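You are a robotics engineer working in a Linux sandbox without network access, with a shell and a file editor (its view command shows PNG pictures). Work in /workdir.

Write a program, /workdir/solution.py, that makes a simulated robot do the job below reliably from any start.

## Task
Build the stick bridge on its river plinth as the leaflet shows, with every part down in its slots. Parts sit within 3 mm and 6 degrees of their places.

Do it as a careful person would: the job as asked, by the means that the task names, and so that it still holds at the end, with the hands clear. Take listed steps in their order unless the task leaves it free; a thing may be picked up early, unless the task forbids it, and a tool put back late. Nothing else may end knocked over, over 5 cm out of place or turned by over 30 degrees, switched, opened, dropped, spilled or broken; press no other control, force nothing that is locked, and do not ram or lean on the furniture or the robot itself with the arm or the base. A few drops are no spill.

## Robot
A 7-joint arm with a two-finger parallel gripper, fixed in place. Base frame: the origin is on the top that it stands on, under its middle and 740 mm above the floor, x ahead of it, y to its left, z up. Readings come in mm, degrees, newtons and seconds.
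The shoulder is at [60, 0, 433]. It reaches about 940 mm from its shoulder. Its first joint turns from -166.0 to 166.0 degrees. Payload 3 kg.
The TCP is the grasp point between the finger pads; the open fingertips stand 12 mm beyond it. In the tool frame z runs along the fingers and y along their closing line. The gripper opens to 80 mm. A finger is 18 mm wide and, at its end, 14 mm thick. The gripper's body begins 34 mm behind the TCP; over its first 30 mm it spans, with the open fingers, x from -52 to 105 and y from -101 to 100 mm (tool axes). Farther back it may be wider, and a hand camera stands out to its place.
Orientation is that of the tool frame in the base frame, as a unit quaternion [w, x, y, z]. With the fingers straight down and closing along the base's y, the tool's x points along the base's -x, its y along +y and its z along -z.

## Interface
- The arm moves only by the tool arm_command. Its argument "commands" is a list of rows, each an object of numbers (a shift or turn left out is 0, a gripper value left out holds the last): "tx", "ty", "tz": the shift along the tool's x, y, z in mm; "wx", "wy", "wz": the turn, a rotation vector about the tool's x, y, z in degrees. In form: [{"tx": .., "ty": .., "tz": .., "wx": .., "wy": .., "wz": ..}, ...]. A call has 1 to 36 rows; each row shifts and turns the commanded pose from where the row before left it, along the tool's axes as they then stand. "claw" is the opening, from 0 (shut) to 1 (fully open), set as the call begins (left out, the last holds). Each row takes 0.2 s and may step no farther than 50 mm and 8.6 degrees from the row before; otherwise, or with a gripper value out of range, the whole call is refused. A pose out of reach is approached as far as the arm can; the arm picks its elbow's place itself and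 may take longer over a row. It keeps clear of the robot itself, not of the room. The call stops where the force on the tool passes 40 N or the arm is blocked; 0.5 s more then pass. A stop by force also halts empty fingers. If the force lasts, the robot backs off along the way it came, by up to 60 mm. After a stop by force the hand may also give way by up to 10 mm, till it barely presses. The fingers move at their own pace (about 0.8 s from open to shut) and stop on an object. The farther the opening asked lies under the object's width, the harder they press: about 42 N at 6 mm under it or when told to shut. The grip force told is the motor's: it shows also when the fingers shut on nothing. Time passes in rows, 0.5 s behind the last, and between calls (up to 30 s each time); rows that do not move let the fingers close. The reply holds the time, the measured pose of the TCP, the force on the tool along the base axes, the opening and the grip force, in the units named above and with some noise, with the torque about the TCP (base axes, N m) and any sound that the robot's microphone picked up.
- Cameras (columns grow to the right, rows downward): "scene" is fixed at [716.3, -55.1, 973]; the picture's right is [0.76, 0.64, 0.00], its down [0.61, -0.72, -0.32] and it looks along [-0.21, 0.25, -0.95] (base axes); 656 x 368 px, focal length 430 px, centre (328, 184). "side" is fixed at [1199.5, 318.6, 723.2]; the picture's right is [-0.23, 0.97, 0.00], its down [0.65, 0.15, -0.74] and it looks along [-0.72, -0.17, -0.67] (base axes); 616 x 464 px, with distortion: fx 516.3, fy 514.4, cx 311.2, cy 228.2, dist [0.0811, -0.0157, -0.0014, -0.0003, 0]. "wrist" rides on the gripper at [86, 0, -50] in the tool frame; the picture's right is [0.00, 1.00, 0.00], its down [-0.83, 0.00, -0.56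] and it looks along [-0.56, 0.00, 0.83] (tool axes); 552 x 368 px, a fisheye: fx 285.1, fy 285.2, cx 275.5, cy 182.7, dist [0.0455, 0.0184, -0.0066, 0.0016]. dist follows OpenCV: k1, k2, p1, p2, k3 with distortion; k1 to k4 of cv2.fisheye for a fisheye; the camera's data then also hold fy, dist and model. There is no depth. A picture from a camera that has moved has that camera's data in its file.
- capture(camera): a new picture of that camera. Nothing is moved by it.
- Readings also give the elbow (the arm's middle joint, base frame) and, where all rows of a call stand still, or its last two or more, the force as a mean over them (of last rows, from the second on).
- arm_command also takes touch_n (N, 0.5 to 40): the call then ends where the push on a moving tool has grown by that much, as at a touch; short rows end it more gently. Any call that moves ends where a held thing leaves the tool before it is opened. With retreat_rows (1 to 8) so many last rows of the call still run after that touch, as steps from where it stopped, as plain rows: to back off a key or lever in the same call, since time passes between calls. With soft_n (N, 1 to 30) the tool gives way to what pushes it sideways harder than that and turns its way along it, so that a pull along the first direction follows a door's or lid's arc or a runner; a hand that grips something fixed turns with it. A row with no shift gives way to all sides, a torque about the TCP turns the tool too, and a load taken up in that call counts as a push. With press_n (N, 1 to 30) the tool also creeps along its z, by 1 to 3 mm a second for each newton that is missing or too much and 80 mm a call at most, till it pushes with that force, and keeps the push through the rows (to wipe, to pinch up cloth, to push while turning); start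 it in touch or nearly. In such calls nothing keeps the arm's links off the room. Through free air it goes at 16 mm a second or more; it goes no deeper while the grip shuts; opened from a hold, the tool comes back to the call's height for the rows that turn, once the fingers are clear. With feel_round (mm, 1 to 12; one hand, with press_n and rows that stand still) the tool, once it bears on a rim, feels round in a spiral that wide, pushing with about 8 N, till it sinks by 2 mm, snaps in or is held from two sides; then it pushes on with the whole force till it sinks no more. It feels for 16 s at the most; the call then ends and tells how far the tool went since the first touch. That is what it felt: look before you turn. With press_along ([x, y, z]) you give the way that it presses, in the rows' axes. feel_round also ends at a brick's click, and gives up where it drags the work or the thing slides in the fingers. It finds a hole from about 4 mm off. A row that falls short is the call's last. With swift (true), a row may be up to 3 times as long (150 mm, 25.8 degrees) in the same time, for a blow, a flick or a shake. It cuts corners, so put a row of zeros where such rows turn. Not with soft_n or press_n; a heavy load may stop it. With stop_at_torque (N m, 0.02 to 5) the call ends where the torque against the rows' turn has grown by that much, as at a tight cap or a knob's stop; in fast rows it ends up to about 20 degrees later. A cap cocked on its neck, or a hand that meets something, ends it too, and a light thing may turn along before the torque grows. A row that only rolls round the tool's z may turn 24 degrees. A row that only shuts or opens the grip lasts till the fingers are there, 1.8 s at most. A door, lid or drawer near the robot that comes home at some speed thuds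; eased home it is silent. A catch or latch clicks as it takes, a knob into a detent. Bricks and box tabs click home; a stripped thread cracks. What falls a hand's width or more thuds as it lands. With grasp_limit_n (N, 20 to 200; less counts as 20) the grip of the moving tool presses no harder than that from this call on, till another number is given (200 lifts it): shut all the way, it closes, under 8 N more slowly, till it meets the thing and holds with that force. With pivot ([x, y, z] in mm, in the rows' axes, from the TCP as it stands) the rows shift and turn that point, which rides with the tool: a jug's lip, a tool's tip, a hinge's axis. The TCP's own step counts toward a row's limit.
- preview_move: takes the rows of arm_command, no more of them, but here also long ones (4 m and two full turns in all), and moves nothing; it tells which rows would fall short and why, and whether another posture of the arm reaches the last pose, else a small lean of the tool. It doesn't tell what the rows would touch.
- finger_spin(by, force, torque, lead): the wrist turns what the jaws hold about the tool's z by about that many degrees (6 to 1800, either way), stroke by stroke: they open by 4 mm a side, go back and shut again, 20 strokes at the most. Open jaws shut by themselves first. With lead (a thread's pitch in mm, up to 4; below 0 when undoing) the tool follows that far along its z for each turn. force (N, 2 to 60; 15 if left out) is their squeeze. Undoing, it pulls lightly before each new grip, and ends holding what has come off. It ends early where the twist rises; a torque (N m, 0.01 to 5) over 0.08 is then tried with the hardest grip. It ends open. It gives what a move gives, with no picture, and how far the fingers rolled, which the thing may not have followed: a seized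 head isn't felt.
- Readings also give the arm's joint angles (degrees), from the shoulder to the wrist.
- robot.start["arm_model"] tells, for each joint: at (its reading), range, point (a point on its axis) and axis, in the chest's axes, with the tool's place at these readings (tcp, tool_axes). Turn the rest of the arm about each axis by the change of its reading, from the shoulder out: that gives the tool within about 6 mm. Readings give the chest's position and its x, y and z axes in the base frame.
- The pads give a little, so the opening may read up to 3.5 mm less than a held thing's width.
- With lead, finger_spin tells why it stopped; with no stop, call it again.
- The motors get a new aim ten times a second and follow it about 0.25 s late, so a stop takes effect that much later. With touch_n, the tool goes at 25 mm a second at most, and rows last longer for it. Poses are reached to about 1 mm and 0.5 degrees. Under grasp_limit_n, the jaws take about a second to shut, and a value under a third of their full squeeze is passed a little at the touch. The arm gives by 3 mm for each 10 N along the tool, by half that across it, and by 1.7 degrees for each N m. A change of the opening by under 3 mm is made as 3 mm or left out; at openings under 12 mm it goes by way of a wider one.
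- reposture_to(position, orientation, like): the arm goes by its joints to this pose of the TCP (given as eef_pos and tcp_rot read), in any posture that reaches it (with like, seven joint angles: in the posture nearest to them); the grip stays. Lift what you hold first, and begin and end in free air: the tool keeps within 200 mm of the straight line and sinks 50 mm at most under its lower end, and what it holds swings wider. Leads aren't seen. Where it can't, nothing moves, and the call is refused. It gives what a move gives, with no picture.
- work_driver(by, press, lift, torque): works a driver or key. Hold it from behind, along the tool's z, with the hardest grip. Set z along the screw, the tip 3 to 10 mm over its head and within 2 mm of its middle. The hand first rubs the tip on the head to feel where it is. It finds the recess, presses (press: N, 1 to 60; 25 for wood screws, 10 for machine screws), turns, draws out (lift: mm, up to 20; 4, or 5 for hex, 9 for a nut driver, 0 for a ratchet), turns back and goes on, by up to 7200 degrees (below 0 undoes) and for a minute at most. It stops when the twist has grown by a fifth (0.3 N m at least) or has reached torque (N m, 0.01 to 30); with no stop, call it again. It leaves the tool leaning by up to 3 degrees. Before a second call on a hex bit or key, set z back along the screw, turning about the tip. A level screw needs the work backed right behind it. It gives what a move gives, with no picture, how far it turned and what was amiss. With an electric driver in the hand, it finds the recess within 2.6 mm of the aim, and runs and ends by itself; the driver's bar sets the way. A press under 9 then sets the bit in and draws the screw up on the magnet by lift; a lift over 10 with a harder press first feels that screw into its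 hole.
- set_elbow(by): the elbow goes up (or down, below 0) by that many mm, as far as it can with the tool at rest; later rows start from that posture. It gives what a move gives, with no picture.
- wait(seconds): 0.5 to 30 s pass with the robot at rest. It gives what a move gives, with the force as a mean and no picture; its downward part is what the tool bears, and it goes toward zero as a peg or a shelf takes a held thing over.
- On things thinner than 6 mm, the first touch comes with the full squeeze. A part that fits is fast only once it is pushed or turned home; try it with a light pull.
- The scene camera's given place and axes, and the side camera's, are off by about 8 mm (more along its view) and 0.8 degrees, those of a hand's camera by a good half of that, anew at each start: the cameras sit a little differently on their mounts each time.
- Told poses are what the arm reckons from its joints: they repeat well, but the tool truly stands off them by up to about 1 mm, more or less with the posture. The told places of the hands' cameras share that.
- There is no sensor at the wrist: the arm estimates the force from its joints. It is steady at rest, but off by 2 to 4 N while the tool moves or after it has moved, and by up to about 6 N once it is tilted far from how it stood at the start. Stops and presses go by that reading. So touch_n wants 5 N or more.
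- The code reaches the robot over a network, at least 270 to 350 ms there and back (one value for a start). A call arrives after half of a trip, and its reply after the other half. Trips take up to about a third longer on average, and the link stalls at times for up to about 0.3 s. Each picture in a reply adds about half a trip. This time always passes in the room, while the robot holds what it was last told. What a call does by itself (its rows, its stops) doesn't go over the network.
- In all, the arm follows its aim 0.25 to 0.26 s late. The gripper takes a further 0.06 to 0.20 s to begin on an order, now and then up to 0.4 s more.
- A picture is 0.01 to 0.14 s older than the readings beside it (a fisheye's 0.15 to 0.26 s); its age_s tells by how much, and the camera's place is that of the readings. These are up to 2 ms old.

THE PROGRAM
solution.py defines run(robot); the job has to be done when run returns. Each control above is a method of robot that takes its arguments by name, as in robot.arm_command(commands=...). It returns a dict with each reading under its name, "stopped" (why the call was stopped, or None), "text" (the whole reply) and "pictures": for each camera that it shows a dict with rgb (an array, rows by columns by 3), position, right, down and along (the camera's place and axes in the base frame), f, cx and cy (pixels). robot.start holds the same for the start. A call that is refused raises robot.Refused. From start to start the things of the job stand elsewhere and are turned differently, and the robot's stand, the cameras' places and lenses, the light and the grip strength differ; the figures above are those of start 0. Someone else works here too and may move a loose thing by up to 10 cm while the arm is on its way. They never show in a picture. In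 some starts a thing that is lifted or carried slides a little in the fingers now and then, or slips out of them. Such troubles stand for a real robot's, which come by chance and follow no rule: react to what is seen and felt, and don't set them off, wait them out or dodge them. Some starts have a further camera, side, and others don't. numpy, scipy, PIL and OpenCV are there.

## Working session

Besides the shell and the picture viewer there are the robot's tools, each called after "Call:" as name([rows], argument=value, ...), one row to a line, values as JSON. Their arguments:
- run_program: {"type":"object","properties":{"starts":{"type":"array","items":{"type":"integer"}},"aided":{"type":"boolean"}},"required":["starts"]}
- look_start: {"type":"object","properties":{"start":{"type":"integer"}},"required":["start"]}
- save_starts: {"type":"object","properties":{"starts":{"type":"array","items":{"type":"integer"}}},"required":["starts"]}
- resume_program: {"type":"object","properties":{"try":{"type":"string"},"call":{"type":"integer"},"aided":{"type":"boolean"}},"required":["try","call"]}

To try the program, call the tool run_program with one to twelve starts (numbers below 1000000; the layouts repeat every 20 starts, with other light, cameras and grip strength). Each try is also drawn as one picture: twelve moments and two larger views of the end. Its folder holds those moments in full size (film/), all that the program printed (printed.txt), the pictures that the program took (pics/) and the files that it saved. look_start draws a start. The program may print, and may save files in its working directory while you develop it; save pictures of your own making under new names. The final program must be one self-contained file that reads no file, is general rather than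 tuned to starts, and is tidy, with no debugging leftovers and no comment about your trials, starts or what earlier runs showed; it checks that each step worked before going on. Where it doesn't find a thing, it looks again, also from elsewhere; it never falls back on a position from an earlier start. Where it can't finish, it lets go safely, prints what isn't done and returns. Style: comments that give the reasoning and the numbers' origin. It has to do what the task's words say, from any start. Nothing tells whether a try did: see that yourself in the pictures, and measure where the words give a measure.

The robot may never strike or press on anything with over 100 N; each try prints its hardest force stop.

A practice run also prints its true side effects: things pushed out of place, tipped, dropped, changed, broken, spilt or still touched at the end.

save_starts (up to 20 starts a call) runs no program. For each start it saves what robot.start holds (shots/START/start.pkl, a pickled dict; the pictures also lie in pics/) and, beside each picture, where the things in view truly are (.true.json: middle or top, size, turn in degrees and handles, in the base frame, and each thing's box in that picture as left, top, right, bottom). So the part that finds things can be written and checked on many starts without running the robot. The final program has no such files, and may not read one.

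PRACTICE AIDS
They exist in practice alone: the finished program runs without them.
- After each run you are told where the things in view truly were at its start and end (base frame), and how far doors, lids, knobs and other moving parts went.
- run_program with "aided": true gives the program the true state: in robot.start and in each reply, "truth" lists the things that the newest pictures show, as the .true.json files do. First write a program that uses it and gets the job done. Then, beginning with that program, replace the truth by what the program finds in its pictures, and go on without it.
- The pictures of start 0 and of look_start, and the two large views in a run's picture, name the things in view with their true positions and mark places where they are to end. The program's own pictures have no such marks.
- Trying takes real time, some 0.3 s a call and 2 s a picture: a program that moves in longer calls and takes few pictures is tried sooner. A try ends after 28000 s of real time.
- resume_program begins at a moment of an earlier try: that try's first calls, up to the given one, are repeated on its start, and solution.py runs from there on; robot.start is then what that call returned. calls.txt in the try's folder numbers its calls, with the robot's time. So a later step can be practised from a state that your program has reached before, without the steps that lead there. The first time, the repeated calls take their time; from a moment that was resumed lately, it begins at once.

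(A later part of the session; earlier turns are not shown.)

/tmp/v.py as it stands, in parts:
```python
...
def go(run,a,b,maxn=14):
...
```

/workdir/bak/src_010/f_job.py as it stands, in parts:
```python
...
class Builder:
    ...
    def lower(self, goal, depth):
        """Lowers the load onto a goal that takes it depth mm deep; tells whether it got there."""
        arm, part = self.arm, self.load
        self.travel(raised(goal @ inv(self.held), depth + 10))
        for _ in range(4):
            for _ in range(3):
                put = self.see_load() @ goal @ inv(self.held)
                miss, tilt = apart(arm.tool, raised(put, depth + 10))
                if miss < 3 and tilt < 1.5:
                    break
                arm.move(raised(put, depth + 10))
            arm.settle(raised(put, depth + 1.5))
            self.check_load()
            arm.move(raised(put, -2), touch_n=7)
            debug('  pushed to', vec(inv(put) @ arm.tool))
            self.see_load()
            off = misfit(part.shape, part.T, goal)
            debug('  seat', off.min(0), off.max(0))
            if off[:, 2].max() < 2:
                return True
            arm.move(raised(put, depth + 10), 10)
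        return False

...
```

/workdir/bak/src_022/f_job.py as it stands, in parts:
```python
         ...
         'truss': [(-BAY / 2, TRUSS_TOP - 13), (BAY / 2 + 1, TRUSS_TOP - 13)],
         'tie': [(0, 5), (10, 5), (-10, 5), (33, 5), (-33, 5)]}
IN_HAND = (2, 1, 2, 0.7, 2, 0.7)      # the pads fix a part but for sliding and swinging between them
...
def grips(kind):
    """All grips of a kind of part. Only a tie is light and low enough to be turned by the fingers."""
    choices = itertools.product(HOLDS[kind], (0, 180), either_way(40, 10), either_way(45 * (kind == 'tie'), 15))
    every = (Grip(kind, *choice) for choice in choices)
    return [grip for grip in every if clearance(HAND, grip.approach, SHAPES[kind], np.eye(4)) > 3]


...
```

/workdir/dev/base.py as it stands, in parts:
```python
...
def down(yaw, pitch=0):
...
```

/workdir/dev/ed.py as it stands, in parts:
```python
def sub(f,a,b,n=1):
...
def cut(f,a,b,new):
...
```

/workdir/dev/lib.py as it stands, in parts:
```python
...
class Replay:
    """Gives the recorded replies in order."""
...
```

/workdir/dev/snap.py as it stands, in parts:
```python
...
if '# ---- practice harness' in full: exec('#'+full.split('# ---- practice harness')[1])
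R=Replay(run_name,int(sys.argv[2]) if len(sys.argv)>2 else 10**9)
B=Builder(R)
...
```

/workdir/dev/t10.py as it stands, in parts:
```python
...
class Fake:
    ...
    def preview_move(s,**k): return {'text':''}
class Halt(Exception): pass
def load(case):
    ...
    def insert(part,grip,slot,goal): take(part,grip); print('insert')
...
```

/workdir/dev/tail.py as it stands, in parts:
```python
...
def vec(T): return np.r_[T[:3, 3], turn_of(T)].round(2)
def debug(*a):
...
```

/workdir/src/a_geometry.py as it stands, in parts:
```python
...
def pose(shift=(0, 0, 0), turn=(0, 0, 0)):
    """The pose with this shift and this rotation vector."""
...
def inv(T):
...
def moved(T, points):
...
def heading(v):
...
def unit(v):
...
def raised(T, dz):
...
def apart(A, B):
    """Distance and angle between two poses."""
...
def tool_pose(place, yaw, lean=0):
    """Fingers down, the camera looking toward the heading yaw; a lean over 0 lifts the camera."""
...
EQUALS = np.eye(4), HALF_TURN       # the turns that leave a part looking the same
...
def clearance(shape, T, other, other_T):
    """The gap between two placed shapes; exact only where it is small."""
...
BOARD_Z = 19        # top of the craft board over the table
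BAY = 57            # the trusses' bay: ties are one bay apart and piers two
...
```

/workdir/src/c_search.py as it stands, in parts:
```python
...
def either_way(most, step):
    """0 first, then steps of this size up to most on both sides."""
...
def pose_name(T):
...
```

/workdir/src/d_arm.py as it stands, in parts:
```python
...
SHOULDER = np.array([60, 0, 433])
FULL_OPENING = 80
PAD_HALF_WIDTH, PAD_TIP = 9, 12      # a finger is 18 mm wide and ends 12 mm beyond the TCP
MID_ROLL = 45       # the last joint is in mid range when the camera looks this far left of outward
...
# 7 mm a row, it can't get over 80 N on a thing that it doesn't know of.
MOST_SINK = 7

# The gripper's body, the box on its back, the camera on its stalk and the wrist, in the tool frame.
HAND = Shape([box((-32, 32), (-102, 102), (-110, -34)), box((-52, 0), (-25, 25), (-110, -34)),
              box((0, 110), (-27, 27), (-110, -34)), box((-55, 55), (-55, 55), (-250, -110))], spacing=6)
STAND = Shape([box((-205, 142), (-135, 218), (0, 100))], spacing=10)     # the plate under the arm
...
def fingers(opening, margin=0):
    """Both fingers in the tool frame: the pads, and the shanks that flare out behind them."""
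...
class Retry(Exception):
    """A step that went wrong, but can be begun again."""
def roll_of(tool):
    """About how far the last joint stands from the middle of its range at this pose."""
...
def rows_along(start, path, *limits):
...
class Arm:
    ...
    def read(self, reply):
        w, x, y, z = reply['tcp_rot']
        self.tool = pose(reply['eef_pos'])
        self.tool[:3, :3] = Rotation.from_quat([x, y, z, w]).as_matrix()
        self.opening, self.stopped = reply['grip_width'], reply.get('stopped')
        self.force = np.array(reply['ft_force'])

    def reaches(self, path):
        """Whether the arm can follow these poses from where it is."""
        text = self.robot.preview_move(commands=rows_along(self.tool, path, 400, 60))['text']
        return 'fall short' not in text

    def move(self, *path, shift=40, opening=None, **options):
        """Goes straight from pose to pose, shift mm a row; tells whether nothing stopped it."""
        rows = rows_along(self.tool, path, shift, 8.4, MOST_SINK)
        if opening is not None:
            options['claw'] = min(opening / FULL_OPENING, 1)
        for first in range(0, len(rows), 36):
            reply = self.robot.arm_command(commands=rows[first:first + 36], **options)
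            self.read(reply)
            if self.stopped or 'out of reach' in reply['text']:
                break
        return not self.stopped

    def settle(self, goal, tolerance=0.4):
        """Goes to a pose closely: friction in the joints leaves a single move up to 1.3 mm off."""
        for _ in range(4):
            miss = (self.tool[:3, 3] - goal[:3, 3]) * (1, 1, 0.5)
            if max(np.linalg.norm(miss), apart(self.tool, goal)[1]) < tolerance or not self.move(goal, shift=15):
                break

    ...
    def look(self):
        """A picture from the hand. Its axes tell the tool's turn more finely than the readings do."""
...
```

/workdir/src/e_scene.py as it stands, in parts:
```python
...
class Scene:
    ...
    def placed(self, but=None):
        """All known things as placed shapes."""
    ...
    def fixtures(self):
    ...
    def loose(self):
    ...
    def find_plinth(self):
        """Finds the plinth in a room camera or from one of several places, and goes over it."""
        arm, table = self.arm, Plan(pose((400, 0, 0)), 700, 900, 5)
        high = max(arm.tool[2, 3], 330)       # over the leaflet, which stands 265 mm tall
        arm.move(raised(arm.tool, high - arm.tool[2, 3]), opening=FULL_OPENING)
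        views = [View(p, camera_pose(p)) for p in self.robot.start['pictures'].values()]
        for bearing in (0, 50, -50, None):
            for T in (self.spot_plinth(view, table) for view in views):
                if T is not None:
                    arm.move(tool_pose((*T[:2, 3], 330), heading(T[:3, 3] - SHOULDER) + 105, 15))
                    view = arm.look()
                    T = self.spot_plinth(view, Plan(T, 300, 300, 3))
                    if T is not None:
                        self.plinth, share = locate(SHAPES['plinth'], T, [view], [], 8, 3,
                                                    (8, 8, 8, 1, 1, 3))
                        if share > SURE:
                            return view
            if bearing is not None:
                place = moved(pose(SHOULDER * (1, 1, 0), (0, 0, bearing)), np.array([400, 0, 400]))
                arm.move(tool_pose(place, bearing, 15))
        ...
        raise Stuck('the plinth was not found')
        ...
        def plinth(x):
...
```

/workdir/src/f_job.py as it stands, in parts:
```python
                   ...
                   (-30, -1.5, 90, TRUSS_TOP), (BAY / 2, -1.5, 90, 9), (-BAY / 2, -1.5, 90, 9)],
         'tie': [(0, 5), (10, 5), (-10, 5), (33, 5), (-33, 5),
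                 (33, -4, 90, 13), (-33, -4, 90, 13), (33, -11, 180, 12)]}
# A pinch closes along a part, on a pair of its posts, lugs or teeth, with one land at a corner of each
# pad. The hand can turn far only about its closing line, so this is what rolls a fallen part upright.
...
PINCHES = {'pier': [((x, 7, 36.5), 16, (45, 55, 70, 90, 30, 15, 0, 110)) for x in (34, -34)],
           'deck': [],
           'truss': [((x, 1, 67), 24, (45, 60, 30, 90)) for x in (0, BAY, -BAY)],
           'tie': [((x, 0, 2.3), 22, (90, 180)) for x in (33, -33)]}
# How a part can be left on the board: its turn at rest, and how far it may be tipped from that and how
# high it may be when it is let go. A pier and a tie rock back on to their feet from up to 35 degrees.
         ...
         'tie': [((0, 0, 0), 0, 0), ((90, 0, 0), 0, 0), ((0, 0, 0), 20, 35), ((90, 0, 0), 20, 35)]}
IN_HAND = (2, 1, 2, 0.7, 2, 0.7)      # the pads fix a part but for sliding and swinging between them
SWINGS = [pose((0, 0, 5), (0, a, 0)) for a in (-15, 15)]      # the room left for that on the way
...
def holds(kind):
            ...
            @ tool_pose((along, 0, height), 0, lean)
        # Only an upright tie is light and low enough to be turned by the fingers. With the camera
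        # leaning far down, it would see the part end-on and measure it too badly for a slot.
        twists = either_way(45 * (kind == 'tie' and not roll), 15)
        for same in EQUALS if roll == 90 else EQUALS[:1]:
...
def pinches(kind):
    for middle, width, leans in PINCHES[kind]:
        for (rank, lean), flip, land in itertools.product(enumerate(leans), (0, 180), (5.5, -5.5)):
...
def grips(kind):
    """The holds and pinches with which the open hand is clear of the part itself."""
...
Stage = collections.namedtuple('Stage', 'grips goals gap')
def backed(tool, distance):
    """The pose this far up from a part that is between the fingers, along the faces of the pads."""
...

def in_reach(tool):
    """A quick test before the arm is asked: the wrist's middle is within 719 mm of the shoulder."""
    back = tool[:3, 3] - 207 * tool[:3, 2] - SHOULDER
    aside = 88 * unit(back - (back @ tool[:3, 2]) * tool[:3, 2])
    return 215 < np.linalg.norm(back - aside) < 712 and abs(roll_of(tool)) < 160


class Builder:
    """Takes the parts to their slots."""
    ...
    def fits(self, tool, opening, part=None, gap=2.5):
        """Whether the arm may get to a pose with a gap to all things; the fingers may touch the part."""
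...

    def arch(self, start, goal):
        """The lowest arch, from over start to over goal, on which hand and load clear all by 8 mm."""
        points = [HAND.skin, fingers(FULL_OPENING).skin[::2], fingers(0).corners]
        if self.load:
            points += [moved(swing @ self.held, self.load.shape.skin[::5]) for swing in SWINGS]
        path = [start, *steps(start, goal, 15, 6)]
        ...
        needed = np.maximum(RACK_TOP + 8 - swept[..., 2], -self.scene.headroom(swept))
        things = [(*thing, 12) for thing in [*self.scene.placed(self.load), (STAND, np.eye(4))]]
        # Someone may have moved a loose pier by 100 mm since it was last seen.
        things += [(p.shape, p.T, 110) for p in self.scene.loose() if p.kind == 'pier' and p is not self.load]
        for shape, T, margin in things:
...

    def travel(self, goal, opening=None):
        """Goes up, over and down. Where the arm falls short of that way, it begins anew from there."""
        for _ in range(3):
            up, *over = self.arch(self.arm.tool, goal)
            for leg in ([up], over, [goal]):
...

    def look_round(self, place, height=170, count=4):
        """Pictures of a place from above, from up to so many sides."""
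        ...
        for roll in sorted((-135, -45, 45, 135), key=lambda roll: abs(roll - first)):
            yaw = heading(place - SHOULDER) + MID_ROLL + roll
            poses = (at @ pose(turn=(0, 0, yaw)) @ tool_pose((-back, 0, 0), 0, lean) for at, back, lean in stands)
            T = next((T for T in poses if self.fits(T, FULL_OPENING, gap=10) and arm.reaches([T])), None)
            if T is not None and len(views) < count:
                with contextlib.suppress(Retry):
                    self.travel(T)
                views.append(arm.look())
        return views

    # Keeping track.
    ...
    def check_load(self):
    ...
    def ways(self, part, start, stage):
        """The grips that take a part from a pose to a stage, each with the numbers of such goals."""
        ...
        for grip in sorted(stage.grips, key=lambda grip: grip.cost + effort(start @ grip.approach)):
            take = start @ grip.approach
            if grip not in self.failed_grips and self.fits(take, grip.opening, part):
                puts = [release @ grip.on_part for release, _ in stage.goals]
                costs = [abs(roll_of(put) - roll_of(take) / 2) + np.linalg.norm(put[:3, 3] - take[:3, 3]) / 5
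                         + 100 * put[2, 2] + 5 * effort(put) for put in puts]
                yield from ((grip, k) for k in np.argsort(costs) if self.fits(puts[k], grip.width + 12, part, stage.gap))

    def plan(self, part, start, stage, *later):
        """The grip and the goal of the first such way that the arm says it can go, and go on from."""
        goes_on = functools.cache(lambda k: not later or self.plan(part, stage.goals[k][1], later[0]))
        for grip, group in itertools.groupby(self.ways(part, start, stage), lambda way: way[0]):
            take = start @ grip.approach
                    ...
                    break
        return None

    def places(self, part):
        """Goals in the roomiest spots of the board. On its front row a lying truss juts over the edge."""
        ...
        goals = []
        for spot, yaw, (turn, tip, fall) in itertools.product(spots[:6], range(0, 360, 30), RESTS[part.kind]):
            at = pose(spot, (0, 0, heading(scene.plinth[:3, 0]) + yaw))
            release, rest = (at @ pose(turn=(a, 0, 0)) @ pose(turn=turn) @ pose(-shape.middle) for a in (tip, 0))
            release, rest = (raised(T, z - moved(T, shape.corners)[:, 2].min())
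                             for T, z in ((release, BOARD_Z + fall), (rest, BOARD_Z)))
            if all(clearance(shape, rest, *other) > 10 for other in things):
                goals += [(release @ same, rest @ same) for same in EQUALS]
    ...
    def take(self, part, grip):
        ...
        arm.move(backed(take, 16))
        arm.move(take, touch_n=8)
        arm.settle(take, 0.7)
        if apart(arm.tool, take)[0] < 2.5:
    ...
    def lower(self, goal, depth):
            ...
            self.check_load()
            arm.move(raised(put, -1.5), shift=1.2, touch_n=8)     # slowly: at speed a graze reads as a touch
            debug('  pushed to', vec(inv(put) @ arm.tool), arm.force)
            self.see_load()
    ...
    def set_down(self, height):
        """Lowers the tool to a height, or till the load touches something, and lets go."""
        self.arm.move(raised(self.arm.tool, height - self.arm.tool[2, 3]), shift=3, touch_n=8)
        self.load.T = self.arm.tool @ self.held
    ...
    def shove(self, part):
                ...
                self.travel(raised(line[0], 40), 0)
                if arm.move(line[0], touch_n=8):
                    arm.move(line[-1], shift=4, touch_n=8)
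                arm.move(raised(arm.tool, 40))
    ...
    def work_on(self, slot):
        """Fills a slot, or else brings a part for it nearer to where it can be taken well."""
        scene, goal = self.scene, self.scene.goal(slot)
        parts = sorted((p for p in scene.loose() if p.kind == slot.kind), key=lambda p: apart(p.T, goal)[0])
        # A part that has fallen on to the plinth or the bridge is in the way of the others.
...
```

```bash
cd /workdir/dev && cat ed.py && python3 - <<'E'
from ed import *
# arm
sub('d_arm.py', """        self.force = np.array(reply['ft_force'])
""", "")
sub('d_arm.py', """        text = self.robot.preview_move(commands=rows_along(self.tool, path, 400, 60))['text']
        return 'fall short' not in text
""", """        rows = rows_along(self.tool, path, 400, 60)[:MOST_ROWS]
        return 'fall short' not in self.robot.preview_move(commands=rows)['text']
""")
sub('d_arm.py', """        for first in range(0, len(rows), 36):
            reply = self.robot.arm_command(commands=rows[first:first + 36], **options)""",
"""        for first in range(0, len(rows), MOST_ROWS):
            reply = self.robot.arm_command(commands=rows[first:first + MOST_ROWS], **options)""")
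sub('d_arm.py', "FULL_OPENING = 80\n", "FULL_OPENING, MOST_ROWS = 80, 36\n")
sub('d_arm.py', """    def settle(self""", """    def feel(self, goal, shift):
        \"\"\"Goes to a pose, or till it touches. The force is only estimated, so a touch must repeat.\"\"\"
        left = np.inf
        while not self.move(goal, shift=shift, touch_n=TOUCH) and apart(self.tool, goal)[0] < left - 1:
            left = apart(self.tool, goal)[0]

    def straighten(self, outward):
        \"\"\"Goes high up toward a heading, with the elbow on top and the wrist in line.

        Left to itself, the arm swings its elbow out and rolls its wrist over a little more with
        each move, till joints are at their ends.
        \"\"\"
        self.move(raised(self.tool, max(HIGH - self.tool[2, 3], 0)))
        home = pose(SHOULDER * (1, 1, 0), (0, 0, outward)) @ tool_pose((600, 0, HIGH), MID_ROLL)
        x, y, z, w = Rotation.from_matrix(home[:3, :3]).as_quat()
        if self.tool[2, 3] > 120:       # the tool may sink by 50 mm on this way
            with contextlib.suppress(self.robot.Refused):
                self.read(self.robot.reposture_to(position=home[:3, 3].tolist(), orientation=[w, x, y, z],
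                                                  like=[outward, 13, 0, 117, 0, 50, -MID_ROLL]))

    def settle(self""")
sub('d_arm.py', "MOST_SINK = 7\n", """MOST_SINK = 7
TOUCH = 8           # N; the estimate of the force is off by up to 6
HIGH = 340          # from here the fingers can sink by 50 mm and still pass over the leaflet
""")
sub('d_arm.py', """        self.opening, self.stopped = reply['grip_width'], reply.get('stopped')
""", """        self.opening, self.stopped = reply['grip_width'], reply.get('stopped')
        self.twist = max(abs(reply['joint angles'][k]) for k in (2, 4))       # of upper arm and forearm
""")
# scene
sub('e_scene.py', """        high = max(arm.tool[2, 3], 330)       # over the leaflet, which stands 265 mm tall
        arm.move(raised(arm.tool, high - arm.tool[2, 3]), opening=FULL_OPENING)
""", """        arm.move(raised(arm.tool, max(HIGH - arm.tool[2, 3], 0)), opening=FULL_OPENING)
""")
sub('e_scene.py', "tool_pose((*T[:2, 3], 330)", "tool_pose((*T[:2, 3], HIGH)")
# job
sub('f_job.py', """         'tie': [(0, 5), (10, 5), (-10, 5), (33, 5), (-33, 5),
                 (33, -4, 90, 13), (-33, -4, 90, 13), (33, -11, 180, 12)]}""", """         'tie': [(0, 5), (10, 5), (-10, 5), (33, 5), (-33, 5)]}""")
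sub('f_job.py', """           'deck': [],
           'truss': [((x, 1, 67), 24, (45, 60, 30, 90)) for x in (0, BAY, -BAY)],
           'tie': [((x, 0, 2.3), 22, (90, 180)) for x in (33, -33)]}""", """           'truss': [((x, 1, 67), 24, (45, 60, 30, 90)) for x in (0, BAY, -BAY)]}""")
sub('f_job.py', "in PINCHES[kind]:", "in PINCHES.get(kind, ()):")
sub('f_job.py', "on a pair of its posts, lugs or teeth, with", "on a pair of its posts or lugs, with")
cut('f_job.py', "# How a part can be left on the board", "IN_HAND =", """# How a part can be left on the board: its turn at rest, and how far it may be tipped from that when it
# is let go. A pier rocks back on to its foot from up to 35 degrees.
RESTS = {'pier': [((0, 0, 0), 0), ((0, 0, 0), 20), ((0, 90, 0), 0), ((90, 0, 0), 0)],
         'deck': [((0, 0, 0), 0), ((0, 90, 0), 0), ((180, 0, 0), 0)],
         'truss': [((90, 0, 0), 0)],
         'tie': [((0, 0, 0), 0)]}
""")
sub('f_job.py', "(turn, tip, fall) in", "(turn, tip) in")
sub('f_job.py', """            release, rest = (raised(T, z - moved(T, shape.corners)[:, 2].min())
                             for T, z in ((release, BOARD_Z + fall), (rest, BOARD_Z)))
""", """            release, rest = (raised(T, BOARD_Z - moved(T, shape.corners)[:, 2].min()) for T in (release, rest))
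""")
sub('f_job.py', "(kind == 'tie' and not roll), 15)", "(kind == 'tie'), 15)")
sub('f_job.py', "Only an upright tie is", "Only a tie is")
sub('f_job.py', "def arch(self, start, goal):", "def arch(self, start, goal, load=None, held=None):")
sub('f_job.py', """        if self.load:
            points += [moved(swing @ self.held, self.load.shape.skin[::5]) for swing in SWINGS]""", """        if load:
            points += [moved(swing @ held, load.shape.skin[::5]) for swing in SWINGS]""")
sub('f_job.py', "[*self.scene.placed(self.load), (STAND", "[*self.scene.placed(load), (STAND")
sub('f_job.py', "and p is not self.load]", "and p is not load]")
cut('f_job.py', "    def travel(self", "    def look_round", """    def straighten(self):
        self.arm.straighten(heading(self.scene.plinth[:3, 3] - SHOULDER))
        self.check_load()

    def travel(self, goal, opening=None):
        \"\"\"Goes up, over and down. Where the arm falls short of that, it is straightened and tries again.\"\"\"
        for again in (False, True):
            if again:
                self.straighten()
            up, *over = self.arch(self.arm.tool, goal, self.load, self.held)
            for leg in ([up], over, [goal]):
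                if max(apart(self.arm.tool, leg[-1])) > 2:
                    free = self.arm.move(*leg, opening=opening)
                    self.check_load()
                    if not free:
                        raise Retry(f'the arm was stopped: {self.arm.stopped}')
                    if max(apart(self.arm.tool, leg[-1])) > 6:
                        debug('SHORT', vec(inv(leg[-1]) @ self.arm.tool))
                        break
            else:
                return
        raise Retry(f"the arm doesn't get to {pose_name(goal)}")

""")
sub('f_job.py', """            yaw = heading(place - SHOULDER) + MID_ROLL + roll
            poses = (at @ pose(turn=(0, 0, yaw)) @ tool_pose((-back, 0, 0), 0, lean) for at, back, lean in stands)
            T = next((T for T in poses if self.fits(T, FULL_OPENING, gap=10) and arm.reaches([T])), None)
            if T is not None and len(views) < count:
                with contextlib.suppress(Retry):
                    self.travel(T)
                views.append(arm.look())
        return views
""", """            if arm.twist > 75:
                self.straighten()
            yaw = heading(place - SHOULDER) + MID_ROLL + roll
            poses = (at @ pose(turn=(0, 0, yaw)) @ tool_pose((-back, 0, 0), 0, lean) for at, back, lean in stands)
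            T = next((T for T in poses if self.fits(T, FULL_OPENING, gap=10) and arm.reaches([T])), None)
            if T is not None:
                with contextlib.suppress(Retry):
                    self.travel(T)
                views.append(arm.look())
            if len(views) == count:
                break
        return views
""")
cut('f_job.py', "            take = start @ grip.approach\n            down_and_up", "        return None\n\n    def places", """            take = start @ grip.approach
            fetch = [*self.arch(self.arm.tool, backed(take, 45)), backed(take, 45), take]
            for _, k in itertools.islice(group, 8):
                put = stage.goals[k][0] @ grip.on_part
                carry = self.arch(take, raised(put, 25), part, inv(grip.on_part))
                if self.arm.reaches([*fetch, *carry, put]):
                    if goes_on(k):
                        return grip, stage.goals[k]
                elif not self.arm.reaches([*fetch, carry[0]]):
                    break
""")
sub('f_job.py', "        arm.move(take, touch_n=8)\n", "        arm.feel(take, 5)\n")
sub('f_job.py', "arm.move(raised(put, -1.5), shift=1.2, touch_n=8)     # slowly", "arm.feel(raised(put, -1.5), 1.2)     # slowly")
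sub('f_job.py', "vec(inv(put) @ arm.tool), arm.force)", "vec(inv(put) @ arm.tool))")
sub('f_job.py', "self.arm.move(raised(self.arm.tool, height - self.arm.tool[2, 3]), shift=3, touch_n=8)", "self.arm.feel(raised(self.arm.tool, height - self.arm.tool[2, 3]), 3)")
sub('f_job.py', """                if arm.move(line[0], touch_n=8):
                    arm.move(line[-1], shift=4, touch_n=8)""", """                if arm.move(line[0], touch_n=TOUCH):
                    arm.feel(line[-1], 4)""")
sub('f_job.py', """        scene, goal = self.scene, self.scene.goal(slot)
""", """        self.straighten()
        scene, goal = self.scene, self.scene.goal(slot)
""")
E
grep -n "arch(" drop.py; sed -i 's/self.arch(self.arm.tool, goal)/self.arch(self.arm.tool, goal, self.load, self.held)/' drop.py; sed -i "s/QUIET = \[\], \[\], (.*/QUIET = [], [], ('TAKE', 'SLIDE', 'HUNT')/" tail.py; cd ..; ./mk.sh
```

```text
def sub(f,a,b,n=1):
    f='/workdir/src/'+f; s=open(f).read(); assert a in s,(f,a); open(f,'w').write(s.replace(a,b,n))
def cut(f,a,b,new):
    f='/workdir/src/'+f; s=open(f).read(); i=s.index(a); j=s.index(b,i); open(f,'w').write(s[:i]+new+s[j:])
14:        up, *over = self.arch(self.arm.tool, goal)
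1660 solution.py
```

Call:
run_program(starts=[222,227,226,229,231,235])

```text
start 222: the program ran to its end; ended at 466 s after 240 calls; force stops 0; side effects: none; picture: runs/029_start222/film.png
truly, at the start (base frame, mm): bridge pier middle [489.0, 77.0, 39.0], turned 135.0 degrees; bridge pier middle [573.0, 162.0, 39.0], turned 135.0 degrees; bridge pier middle [658.0, 247.0, 39.0], turned 135.0 degrees; road deck middle [718.0, 325.0, 31.0], turned 135.0 degrees; road deck middle [617.0, 427.0, 31.0], turned 135.0 degrees; side truss middle [358.0, 74.0, 57.0], turned 135.0 degrees; side truss middle [312.0, 28.0, 57.0], turned 135.0 degrees; cross tie middle [766.0, 383.0, 26.0], turned 45.0 degrees; cross tie middle [674.0, 475.0, 26.0], turned 45.0 degrees; cross tie middle [755.0, 464.0, 26.0], turned 45.0 degrees; river plinth middle [481.0, 254.0, 25.0], turned 45.0 degrees; red craft board middle [513.0, 222.0, 18.0], turned 45.0 degrees; stick bridge leaflet middle [324.0, 446.0, 133.0], turned 46.0 degrees
truly, at the end (base frame, mm): bridge pier middle [401.0, 174.0, 43.0], turned -135.0 degrees; bridge pier middle [482.0, 254.0, 43.0], turned -136.0 degrees; bridge pier middle [563.0, 334.0, 43.0], turned -135.0 degrees; road deck middle [523.0, 294.0, 57.0], turned 45.0 degrees; road deck middle [442.0, 213.0, 57.0], turned 45.0 degrees; side truss middle [459.0, 277.0, 83.0], turned 45.0 degrees; side truss middle [505.0, 230.0, 83.0], turned 45.0 degrees; cross tie middle [441.0, 213.0, 114.0], turned 44.0 degrees; cross tie middle [482.0, 253.0, 114.0], turned 44.0 degrees; cross tie middle [755.0, 464.0, 26.0], turned 45.0 degrees; river plinth middle [482.0, 254.0, 25.0], turned 45.0 degrees; red craft board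 middle [513.0, 222.0, 18.0], turned 45.0 degrees
Not done: no part can be brought to the tie at (57, 0, 88) of the plinth
calls 240 pictures 52 previews 11 t [465.9] cpu 73

start 227: the program ran to its end; ended at 568 s after 296 calls; force stops 0; side effects: none; picture: runs/029_start227/film.png
truly, at the start (base frame, mm): bridge pier middle [466.0, 453.0, 39.0], turned -45.0 degrees; bridge pier middle [381.0, 368.0, 39.0], turned -45.0 degrees; bridge pier middle [296.0, 283.0, 39.0], turned -45.0 degrees; road deck middle [236.0, 205.0, 31.0], turned -45.0 degrees; road deck middle [338.0, 103.0, 31.0], turned -45.0 degrees; side truss middle [597.0, 457.0, 57.0], turned -45.0 degrees; side truss middle [643.0, 503.0, 57.0], turned -45.0 degrees; cross tie middle [189.0, 148.0, 26.0], turned -135.0 degrees; cross tie middle [281.0, 56.0, 26.0], turned -135.0 degrees; cross tie middle [199.0, 66.0, 26.0], turned -135.0 degrees; red craft board middle [441.0, 308.0, 18.0], turned -135.0 degrees; river plinth middle [473.0, 276.0, 25.0], turned -135.0 degrees
truly, at the end (base frame, mm): bridge pier middle [553.0, 357.0, 43.0], turned 45.0 degrees; bridge pier middle [473.0, 276.0, 43.0], turned 45.0 degrees; bridge pier middle [393.0, 196.0, 43.0], turned 45.0 degrees; road deck middle [433.0, 236.0, 57.0], turned -135.0 degrees; road deck middle [513.0, 317.0, 57.0], turned 45.0 degrees; side truss middle [497.0, 253.0, 83.0], turned -135.0 degrees; side truss middle [450.0, 299.0, 83.0], turned -135.0 degrees; cross tie middle [513.0, 317.0, 114.0], turned -134.0 degrees; cross tie middle [474.0, 277.0, 114.0], turned -134.0 degrees; cross tie middle [434.0, 236.0, 114.0], turned -134.0 degrees; river plinth middle [473.0, 276.0, 25.0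], turned -135.0 degrees; red craft board middle [441.0, 308.0, 18.0], turned -135.0 degrees; stick bridge leaflet middle [734.0, 180.0, 133.0], turned -139.0 degrees
[191] SHORT [ 2.77 -7.88 -6.33  0.31  0.54  1.02]
[193] SHORT [ 2.56 -6.82 -5.43  0.31  0.54  0.51]
[193] RETRY the arm doesn't get to (281, 55, 80)
calls 296 pictures 67 previews 23 t [567.7] cpu 44

start 226: the program ran to its end; ended at 504 s after 267 calls; force stops 0; side effects: none; picture: runs/029_start226/film.png
truly, at the start (base frame, mm): bridge pier middle [400.0, -241.0, 39.0], turned 90.0 degrees; bridge pier middle [520.0, -241.0, 39.0], turned 90.0 degrees; bridge pier middle [640.0, -241.0, 39.0], turned 90.0 degrees; road deck middle [738.0, -228.0, 31.0], turned 90.0 degrees; road deck middle [738.0, -84.0, 31.0], turned 90.0 degrees; side truss middle [305.0, -151.0, 57.0], turned 90.0 degrees; side truss middle [240.0, -151.0, 57.0], turned 90.0 degrees; cross tie middle [812.0, -221.0, 26.0], turned 0.0 degrees; cross tie middle [812.0, -91.0, 26.0], turned 0.0 degrees; cross tie middle [862.0, -156.0, 26.0], turned 0.0 degrees; stick bridge leaflet middle [562.0, 194.0, 133.0], turned 7.0 degrees; river plinth middle [520.0, -111.0, 25.0], turned 0.0 degrees; red craft board middle [520.0, -156.0, 18.0], turned 0.0 degrees
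truly, at the end (base frame, mm): bridge pier middle [406.0, -110.0, 43.0], turned 180.0 degrees; bridge pier middle [520.0, -111.0, 43.0], turned -180.0 degrees; bridge pier middle [634.0, -111.0, 43.0], turned 180.0 degrees; road deck middle [577.0, -111.0, 57.0], turned 0.0 degrees; road deck middle [463.0, -110.0, 57.0], turned 0.0 degrees; side truss middle [520.0, -77.0, 83.0], turned 0.0 degrees; side truss middle [520.0, -143.0, 83.0], turned 0.0 degrees; cross tie middle [463.0, -111.0, 114.0], turned 1.0 degrees; cross tie middle [521.0, -110.0, 114.0], turned 0.0 degrees; cross tie middle [577.0, -110.0, 114.0], turned 0.0 degrees; river plinth middle [520.0, -111.0, 25.0], turned 0.0 degrees; red craft board middle [520.0, -156.0, 18.0], turned 0.0 degrees; stick bridge leaflet middle [562.0, 194.0, 133.0], turned 7.0 degrees
calls 267 pictures 61 previews 16 t [503.9] cpu 42

start 229: the program ran to its end; ended at 572 s after 304 calls; force stops 0; side effects: none; picture: runs/029_start229/film.png
truly, at the start (base frame, mm): bridge pier middle [391.0, 300.0, 39.0], turned 180.0 degrees; bridge pier middle [391.0, 420.0, 39.0], turned 180.0 degrees; bridge pier middle [391.0, 540.0, 39.0], turned 180.0 degrees; road deck middle [378.0, 638.0, 31.0], turned 180.0 degrees; road deck middle [234.0, 638.0, 31.0], turned 180.0 degrees; side truss middle [301.0, 205.0, 57.0], turned 180.0 degrees; side truss middle [301.0, 140.0, 57.0], turned 180.0 degrees; cross tie middle [371.0, 712.0, 26.0], turned 90.0 degrees; cross tie middle [241.0, 712.0, 26.0], turned 90.0 degrees; cross tie middle [306.0, 762.0, 26.0], turned 90.0 degrees; river plinth middle [261.0, 420.0, 25.0], turned 90.0 degrees; red craft board middle [306.0, 420.0, 18.0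], turned 90.0 degrees; stick bridge leaflet middle [-5.0, 470.0, 133.0], turned 83.0 degrees
truly, at the end (base frame, mm): bridge pier middle [262.0, 307.0, 43.0], turned -90.0 degrees; bridge pier middle [262.0, 421.0, 43.0], turned -90.0 degrees; bridge pier middle [262.0, 535.0, 43.0], turned -90.0 degrees; road deck middle [262.0, 478.0, 57.0], turned 90.0 degrees; road deck middle [262.0, 364.0, 57.0], turned 90.0 degrees; side truss middle [229.0, 421.0, 83.0], turned -90.0 degrees; side truss middle [295.0, 421.0, 83.0], turned -90.0 degrees; cross tie middle [262.0, 365.0, 114.0], turned 90.0 degrees; cross tie middle [262.0, 422.0, 114.0], turned 90.0 degrees; cross tie middle [262.0, 479.0, 114.0], turned 90.0 degrees; river plinth middle [262.0, 420.0, 25.0], turned 90.0 degrees; red craft board middle [306.0, 420.0, 18.0], turned 90.0 degrees; stick bridge leaflet middle [-5.0, 470.0, 133.0], turned 83.0 degrees
[29] RETRY the pier at (392, 300, 89) slipped out of the fingers
calls 304 pictures 67 previews 21 t [571.9] cpu 55

start 231: the program ran to its end; ended at 502 s after 270 calls; force stops 0; side effects: none; picture: runs/029_start231/film.png
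truly, at the start (base frame, mm): bridge pier middle [441.0, 300.0, 39.0], turned 180.0 degrees; bridge pier middle [441.0, 420.0, 39.0], turned 180.0 degrees; bridge pier middle [441.0, 540.0, 39.0], turned 180.0 degrees; road deck middle [428.0, 638.0, 31.0], turned 180.0 degrees; road deck middle [284.0, 638.0, 31.0], turned 180.0 degrees; side truss middle [351.0, 205.0, 57.0], turned 180.0 degrees; side truss middle [351.0, 140.0, 57.0], turned 180.0 degrees; cross tie middle [421.0, 712.0, 26.0], turned 90.0 degrees; cross tie middle [291.0, 712.0, 26.0], turned 90.0 degrees; cross tie middle [356.0, 762.0, 26.0], turned 90.0 degrees; stick bridge leaflet middle [33.0, 508.0, 133.0], turned 91.0 degrees; river plinth middle [311.0, 420.0, 25.0], turned 90.0 degrees; red craft board middle [356.0, 420.0, 18.0], turned 90.0 degrees
truly, at the end (base frame, mm): bridge pier middle [311.0, 306.0, 43.0], turned -90.0 degrees; bridge pier middle [312.0, 421.0, 43.0], turned -90.0 degrees; bridge pier middle [312.0, 535.0, 43.0], turned -90.0 degrees; road deck middle [312.0, 478.0, 57.0], turned 90.0 degrees; road deck middle [312.0, 364.0, 57.0], turned 90.0 degrees; side truss middle [279.0, 421.0, 83.0], turned -90.0 degrees; side truss middle [345.0, 421.0, 83.0], turned -90.0 degrees; cross tie middle [311.0, 365.0, 114.0], turned 90.0 degrees; cross tie middle [312.0, 421.0, 114.0], turned 90.0 degrees; cross tie middle [311.0, 478.0, 114.0], turned 90.0 degrees; river plinth middle [312.0, 420.0, 25.0], turned 90.0 degrees; red craft board middle [356.0, 420.0, 18.0], turned 90.0 degrees; stick bridge leaflet middle [33.0, 508.0, 133.0], turned 91.0 degrees
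calls 270 pictures 61 previews 16 t [502.1] cpu 42

start 235: the program ran to its end; ended at 502 s after 274 calls; force stops 0; side effects: none; picture: runs/029_start235/film.png
truly, at the start (base frame, mm): bridge pier middle [650.0, 291.0, 39.0], turned -90.0 degrees; bridge pier middle [530.0, 291.0, 39.0], turned -90.0 degrees; bridge pier middle [410.0, 291.0, 39.0], turned -90.0 degrees; road deck middle [312.0, 278.0, 31.0], turned -90.0 degrees; road deck middle [312.0, 134.0, 31.0], turned -90.0 degrees; side truss middle [745.0, 201.0, 57.0], turned -90.0 degrees; side truss middle [810.0, 201.0, 57.0], turned -90.0 degrees; cross tie middle [238.0, 271.0, 26.0], turned 180.0 degrees; cross tie middle [238.0, 141.0, 26.0], turned 180.0 degrees; cross tie middle [188.0, 206.0, 26.0], turned 180.0 degrees; red craft board middle [530.0, 206.0, 18.0], turned 180.0 degrees; river plinth middle [530.0, 161.0, 25.0], turned 180.0 degrees
truly, at the end (base frame, mm): bridge pier middle [645.0, 161.0, 43.0], turned 0.0 degrees; bridge pier middle [531.0, 161.0, 43.0], turned 0.0 degrees; bridge pier middle [416.0, 161.0, 43.0], turned 0.0 degrees; road deck middle [474.0, 161.0, 57.0], turned -180.0 degrees; road deck middle [588.0, 161.0, 57.0], turned -180.0 degrees; side truss middle [531.0, 128.0, 83.0], turned -180.0 degrees; side truss middle [531.0, 194.0, 83.0], turned -180.0 degrees; cross tie middle [531.0, 161.0, 114.0], turned 180.0 degrees; cross tie middle [588.0, 161.0, 114.0], turned 180.0 degrees; cross tie middle [474.0, 161.0, 114.0], turned 180.0 degrees; river plinth middle [531.0, 161.0, 25.0], turned 180.0 degrees; red craft board middle [530.0, 206.0, 18.0], turned -180.0 degrees; stick bridge leaflet middle [576.0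, -114.0, 133.0], turned 168.0 degrees
calls 274 pictures 61 previews 20 t [502.1] cpu 43
```

```bash
cd /workdir/dev && sed -i 's/R=Replay(run_name/Replay.Refused=Exception\nR=Replay(run_name/' snap.py && python3 snap.py 029_start222 | tail -1; grep -h "TAKE tie" ../runs/029_*/debug.txt ../runs/026_start204/debug.txt | cut -c1-120; cat > /tmp/w.py <<'E'
import sys; sys.path.insert(0,'/workdir/dev')
from t10 import *
B,c=load('s_029_start222'); sc=B.scene
part=sc.loose()[0]; slot=next(s for s in sc.slots if not s.part); goal=sc.goal(slot)
print(part, vec(part.T))
def reach(tool):
    back = tool[:3, 3] - 207 * tool[:3, 2] - SHOULDER
    aside = 88 * unit(back - (back @ tool[:3, 2]) * tool[:3, 2])
    return np.linalg.norm(back - aside)
rows=[]
for g in grips('tie'):
    t=part.T@g.approach
    if reach(t)<730 and abs(roll_of(t))<170:
        hc=min(clearance(HAND,t,*th) for th in sc.fixtures()+sc.placed(part)); fc=min(clearance(fingers(g.opening),t,*th) for th in sc.fixtures()+sc.placed(part))
        rows.append((reach(t),g.final,round(roll_of(t)),round(hc,1),round(fc,1),vec(g.on_part)[[0,3,4,5]].round(),vec(inv(g.on_part)@g.approach)[3:].round(),B.fits(t,g.opening,part),[B.fits(goal@s@g.on_part,g.width+12,part) for s in EQUALS]))
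for r in sorted(rows,key=lambda r:r[0]):
    if r[1]: print(round(r[0],1),*r[1:])
E
python3 /tmp/w.py | head -30
```

```text
END Stuck('no part can be brought to the tie at (57, 0, 88) of the plinth') 239
[191] TAKE tie at (674, 475, 18) [   0.      0.     17.55   -0.   -170.     -0.  ] [ 0. -0.  0.]
[215] TAKE tie at (766, 384, 18) [   0.      0.     17.39   -0.   -150.     -0.  ] [  7.5   -0.   -12.99]
[187] TAKE tie at (813, -91, 19) [  0.   0.  17.   0. 180.   0.] [0. 0. 0.]
[210] TAKE tie at (812, -221, 19) [  10.      0.     17.55   -0.   -170.     -0.  ] [ 0. -0.  0.]
[234] TAKE tie at (863, -156, 19) [   0.      0.     17.39   -0.   -150.     -0.  ] [ 15.    -0.   -25.98]
[189] TAKE tie at (281, 55, 18) [   0.    0.   17. -180.    0.    0.] [0. 0. 0.]
[209] TAKE tie at (281, 55, 18) [  0.   0.  17.   0. 180.   0.] [0. 0. 0.]
[237] TAKE tie at (189, 147, 18) [  10.      0.     17.39   -0.   -150.     -0.  ] [ 15.    -0.   -25.98]
[263] TAKE tie at (199, 66, 18) [  10.      0.     17.39   -0.   -150.     -0.  ] [  7.5   -0.   -12.99]
[219] TAKE tie at (241, 712, 19) [  0.   0.  17.   0. 180.   0.] [0. 0. 0.]
[243] TAKE tie at (371, 712, 19) [ 10.   0.  17.   0. 180.   0.] [0. 0. 0.]
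[267] TAKE tie at (307, 762, 19) [   0.      0.     17.69   -0.   -160.     -0.  ] [  5.13   0.   -14.1 ]
[187] TAKE tie at (292, 713, 19) [  0.   0.  17.   0. 180.   0.] [0. 0. 0.]
[212] TAKE tie at (423, 712, 19) [  10.      0.     17.69   -0.   -160.     -0.  ] [0. 0. 0.]
[234] TAKE tie at (357, 763, 18) [  10.      0.     16.64   -0.   -140.     -0.  ] [  9.64  -0.   -11.49]
[189] TAKE tie at (238, 272, 19) [   0.    0.   17. -180.    0.    0.] [0. 0. 0.]
[213] TAKE tie at (237, 143, 19) [  0.     0.    16.64 169.14  -0.    61.56] [-19.28  -0.    22.98]
[241] TAKE tie at (187, 208, 19) [-10.     0.    16.64 169.14  -0.    61.56] [-19.28  -0.    22.98]
[200] TAKE tie at (672, 477, 19) [   0.      0.     17.55   -0.   -170.     -0.  ] [ 0. -0.  0.]
[219] TAKE tie at (766, 386, 19) [   0.      0.     17.39   -0.   -150.     -0.  ] [  7.5   -0.   -12.99]
[238] TAKE tie at (754, 467, 19) [  33.      0.     17.39   -0.   -150.     -0.  ] [ 22.5   -0.   -38.97]
[264] TAKE tie at (655, 236, 19) [   0.    0.   17. -180.    0.    0.] [0. 0. 0.]
tie at (756, 464, 18) [755.84 464.48  17.72  -0.05   0.08 135.25]
712.6 True 99 20.0 2.0 [  33.   -0. -150.   -0.] [ 22.  -0. -39.] False [False, False]
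714.3 True 104 8.7 1.2 [ -33.   -0. -140.   -0.] [ 29.  -0. -34.] False [False, False]
715.3 True 101 16.8 2.0 [  10.   -0. -150.   -0.] [ 22.  -0. -39.] False [True, True]
716.7 True 102 16.9 2.0 [   0.   -0. -150.   -0.] [ 22.  -0. -39.] False [True, True]
718.3 True 102 19.9 2.0 [ -10.   -0. -150.   -0.] [ 22.  -0. -39.] False [True, True]
719.2 True 84 8.7 1.2 [  33.   -0. -140.   -0.] [ 19.  -0. -23.] False [False, False]
721.0 True 86 8.7 1.2 [  10.   -0. -140.   -0.] [ 19.  -0. -23.] False [True, True]
722.1 True 87 8.7 1.2 [   0.   -0. -140.   -0.] [ 19.  -0. -23.] False [True, True]
722.2 True 104 20.0 1.8 [ -33.   -0. -150.   -0.] [ 22.  -0. -39.] False [False, False]
723.2 True 87 8.7 1.2 [ -10.   -0. -140.   -0.] [ 19.  -0. -23.] False [True, True]
725.0 True 84 16.6 2.0 [  33.   -0. -150.   -0.] [ 15.  -0. -26.] False [False, False]
725.5 True 99 20.0 2.8 [  33.   -0. -160.   -0.] [ 15.   0. -42.] False [False, False]
727.3 True 86 20.0 2.0 [  10.   -0. -150.   -0.] [ 15.  -0. -26.] False [True, True]
728.5 True 87 20.0 2.0 [   0.   -0. -150.   -0.] [ 15.  -0. -26.] False [True, True]
728.5 True 101 20.0 2.8 [  10.   -0. -160.   -0.] [ 15.   0. -42.] False [True, True]
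729.8 True 87 17.6 2.0 [ -10.   -0. -150.   -0.] [ 15.  -0. -26.] False [True, True]
```

```bash
cd /workdir/dev && cat >> /tmp/w.py <<'E'
print('----')
print(sum(bool(g.cant) for g in grips('tie')), sum(bool(g.cant) for g in holds('tie')))
for r in [r for r in sorted(rows,key=lambda r:r[0]) if not r[1]][:200:8]:
    print(round(r[0],1),*r[1:])
E
python3 /tmp/w.py | sed -n '/----/,$p' | head -30; python3 - <<'E'
import sys; sys.path.insert(0,'/tmp')
from v import *
go('029_start227',184,212)
R=Replay('029_start227')
for i in (190,192): print([l for l in R.log[i][2]['text'].split('\n') if 'reach' in l])
E
```

```text
----
320 360
706.9 False 63 -6.3 -9.4 [  33.   -0. -160.   -0.] [24.  0.  0.] False [False, False]
709.9 False -115 -7.4 -9.4 [  10. -177.    0.   31.] [-24.   0.   0.] False [True, True]
711.4 False 65 -6.3 -9.4 [   0.   -0. -160.   -0.] [24.  0.  0.] False [True, True]
713.0 False -108 -13.2 -9.5 [  10. -169.    0.   62.] [-24.   0.   0.] False [True, True]
713.9 False -124 -3.1 -9.2 [  10. -180.    0.    0.] [-24.  -0.   0.] False [True, True]
715.8 False -123 -3.0 -9.2 [   0. -180.    0.    0.] [-24.  -0.   0.] False [True, True]
718.3 False -129 -1.6 -9.5 [ 10. 179.  -0.  16.] [-24.  -0.   0.] False [True, True]
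720.4 False -128 -4.0 -9.5 [  0. 179.  -0.  16.] [-24.  -0.   0.] False [True, True]
723.2 False -93 -8.2 1.2 [ -10. -169.    0.   62.] [-19.   0. -23.] False [True, True]
727.3 False -94 -8.7 2.0 [  10. -174.    0.   47.] [-15.  -0. -26.] False [True, True]
729.4 False -121 4.3 -3.9 [  33. -177.    0.   31.] [-12.   0.  -0.] False [False, False]
185 11 [450. 301. 194.] [ 25.  17.  12. 138.  -8.  26. -92.] [205.  86. 713.]
187 4 [450. 300. 340.] [ 22.  -2.  15. 136.   1.  47. -98.] [114.  45. 752.]
189 10 every row is in reach
190 36 [297.  68.  95.] [ 34.  25. -24. 174. -28. -20. -93.] [247.  85. 687.]
195 1 every row is in reach
196 8 [498. 240. 199.] [  2.  18.  25. 137. -16.  28. -84.] [228.  41. 710.]
198 2 every row is in reach
199 11 [511. 300. 200.] [  -7.   27.   39.  127.  -30.   35. -160.] [267.  28. 684.]
201 4 every row is in reach
202 22 [435. 251. 200.] [ 21.  11.  12. 146.  -5.  23.   4.] [183.  65. 729.]
204 2 every row is in reach
205 11 [448. 314. 200.] [ 40.  16.  -0. 138.  -0.  26.  96.] [189. 105. 714.]
207 4 [448. 314. 340.] [ 39.  -1.   0. 135.  -0.  46.  96.] [118.  47. 751.]
209 11 every row is in reach
210 36 [294.  71.  96.] [ -1.  25.  25. 174.  33. -19.  30.] [260.  30. 689.]
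["out of reach, approached as far as the arm can: row 2 (row 2: the arm would meet the robot's body; short by 9.0 mm and 1.0 degrees)"]
["out of reach, approached as far as the arm can: row 1 (row 1: the arm would meet the robot's body; short by 9.0 mm and 1.0 degrees)"]
```

```bash
cd /workdir/dev && python3 - <<'E'
from ed import *
cut('f_job.py', "def in_reach(tool):", "class Builder", '''def in_reach(tool):
    """A quick test before the arm is asked. Its links hold the wrist 200 to 719 mm from the shoulder."""
    back = tool[:3, 3] - 207 * tool[:3, 2] - SHOULDER
    aside = 88 * unit(back - (back @ tool[:3, 2]) * tool[:3, 2])
    return 210 < np.linalg.norm(back - aside) < 716 and abs(roll_of(tool)) < 160


''')
sub('f_job.py', "if grip not in self.failed_grips and self.fits(take, grip.opening, part):", "if grip not in self.failed_grips and in_reach(backed(take, 45)) and self.fits(take, grip.opening, part):")
sub('f_job.py', "either_way(45 * (kind == 'tie'), 15)", "either_way(60 * (kind == 'tie' and abs(along) < 20), 15)")
E
for s in 222 227 226 229 231 235; do python3 snap.py 029_start$s 27 >/dev/null & [ $s = 227 -o $s = 229 -o $s = 235 ] && wait; done; cat > t14.py <<'E'
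"""The grips that geometry alone picks over a whole job."""
from t10 import *
def reach(tool):
    back = tool[:3, 3] - 207 * tool[:3, 2] - SHOULDER
    return round(np.linalg.norm(back - 88 * unit(back - (back @ tool[:3, 2]) * tool[:3, 2])))
for n in sys.argv[1:]:
    B,c=load(n); sc=B.scene; B.straighten=lambda:None; out=[]
    def insert(part,grip,slot,goal):
        t=part.T@grip.approach
        last=Stage([g for g in grips(slot.kind) if g.final], [(goal @ same,) * 2 for same in EQUALS], 2.5)
        count=len({g for g,k in B.ways(part,part.T,last)})
        if grip.cost>=1 or count<12: print(' ',part,'cost',grip.cost,vec(grip.on_part)[[0,3,4,5]].round(),'twist',round(apart(grip.on_part,grip.approach)[1]),'reach',reach(t),reach(backed(t,45)),'roll',round(roll_of(t)),'options',count)
        part.T=goal; part.slot=slot; slot.part=part
    B.insert=insert; print(n)
    for s in sc.slots:
        if not s.part: B.work_on(s)
E
python3 t14.py s_029_start{222,227,226,229,231,235}
```

```text
s_029_start222
  pier at (488, 77, 19) cost 18 [ 33.   0. 180.   0.] twist 0 reach 410 394 roll -12 options 4
  truss at (312, 27, 28) cost 10 [-28.   0. 170.   0.] twist 0 reach 248 228 roll 89 options 14
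  tie at (766, 384, 18) cost 50 [   0.   -0. -160.   -0.] twist 15 reach 715 702 roll 77 options 33
  tie at (756, 464, 18) cost 126 [  10.   -0. -150.   -0.] twist 45 reach 715 701 roll 101 options 2
s_029_start227
  pier at (466, 454, 18) cost 18 [ -33. -180.    0.    0.] twist 0 reach 579 567 roll -48 options 6
  deck at (235, 205, 25) cost 10 [   0. -179.    0.   16.] twist 0 reach 265 235 roll 41 options 26
  tie at (281, 55, 18) cost 10 [   0.   -0. -170.   -0.] twist 0 reach 243 212 roll -104 options 81
  tie at (189, 147, 18) cost 96 [  10.   -0. -150.   -0.] twist 30 reach 257 227 roll -106 options 4
  tie at (199, 66, 18) cost 70 [   0.   -0. -140.   -0.] twist 15 reach 262 232 roll -100 options 10
s_029_start226
  pier at (400, -241, 19) cost 18 [ 33.   0. 180.   0.] twist 0 reach 393 376 roll -12 options 4
  truss at (239, -151, 27) cost 10 [-28.   0. 170.   0.] twist 0 reach 233 212 roll 90 options 13
  tie at (812, -221, 19) cost 10 [   0.   -0. -170.   -0.] twist 0 reach 714 703 roll 62 options 74
  tie at (863, -156, 19) cost 90 [   0.   -0. -150.   -0.] twist 30 reach 711 697 roll 86 options 14
s_029_start229
  pier at (391, 300, 19) cost 18 [ 33.   0. 180.   0.] twist 0 reach 416 400 roll 0 options 4
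  tie at (307, 762, 19) cost 50 [   0.   -0. -160.   -0.] twist 15 reach 712 699 roll 78 options 39
s_029_start231
  pier at (441, 300, 19) cost 18 [ 33.   0. 180.   0.] twist 0 reach 449 434 roll 4 options 4
  tie at (423, 712, 19) cost 20 [   0.   -0. -160.   -0.] twist 0 reach 715 703 roll 72 options 49
  tie at (357, 763, 18) cost 66 [  10.   -0. -150.   -0.] twist 15 reach 715 701 roll 80 options 19
s_029_start235
  pier at (650, 292, 19) cost 18 [ -33. -180.    0.    0.] twist 0 reach 623 612 roll -70 options 6
  tie at (237, 143, 19) cost 100 [  0. 169.  -0.  62.] twist 30 reach 340 318 roll -24 options 28
  tie at (187, 208, 19) cost 76 [-10. 169.  -0.  62.] twist 15 reach 363 343 roll -30 options 4
```

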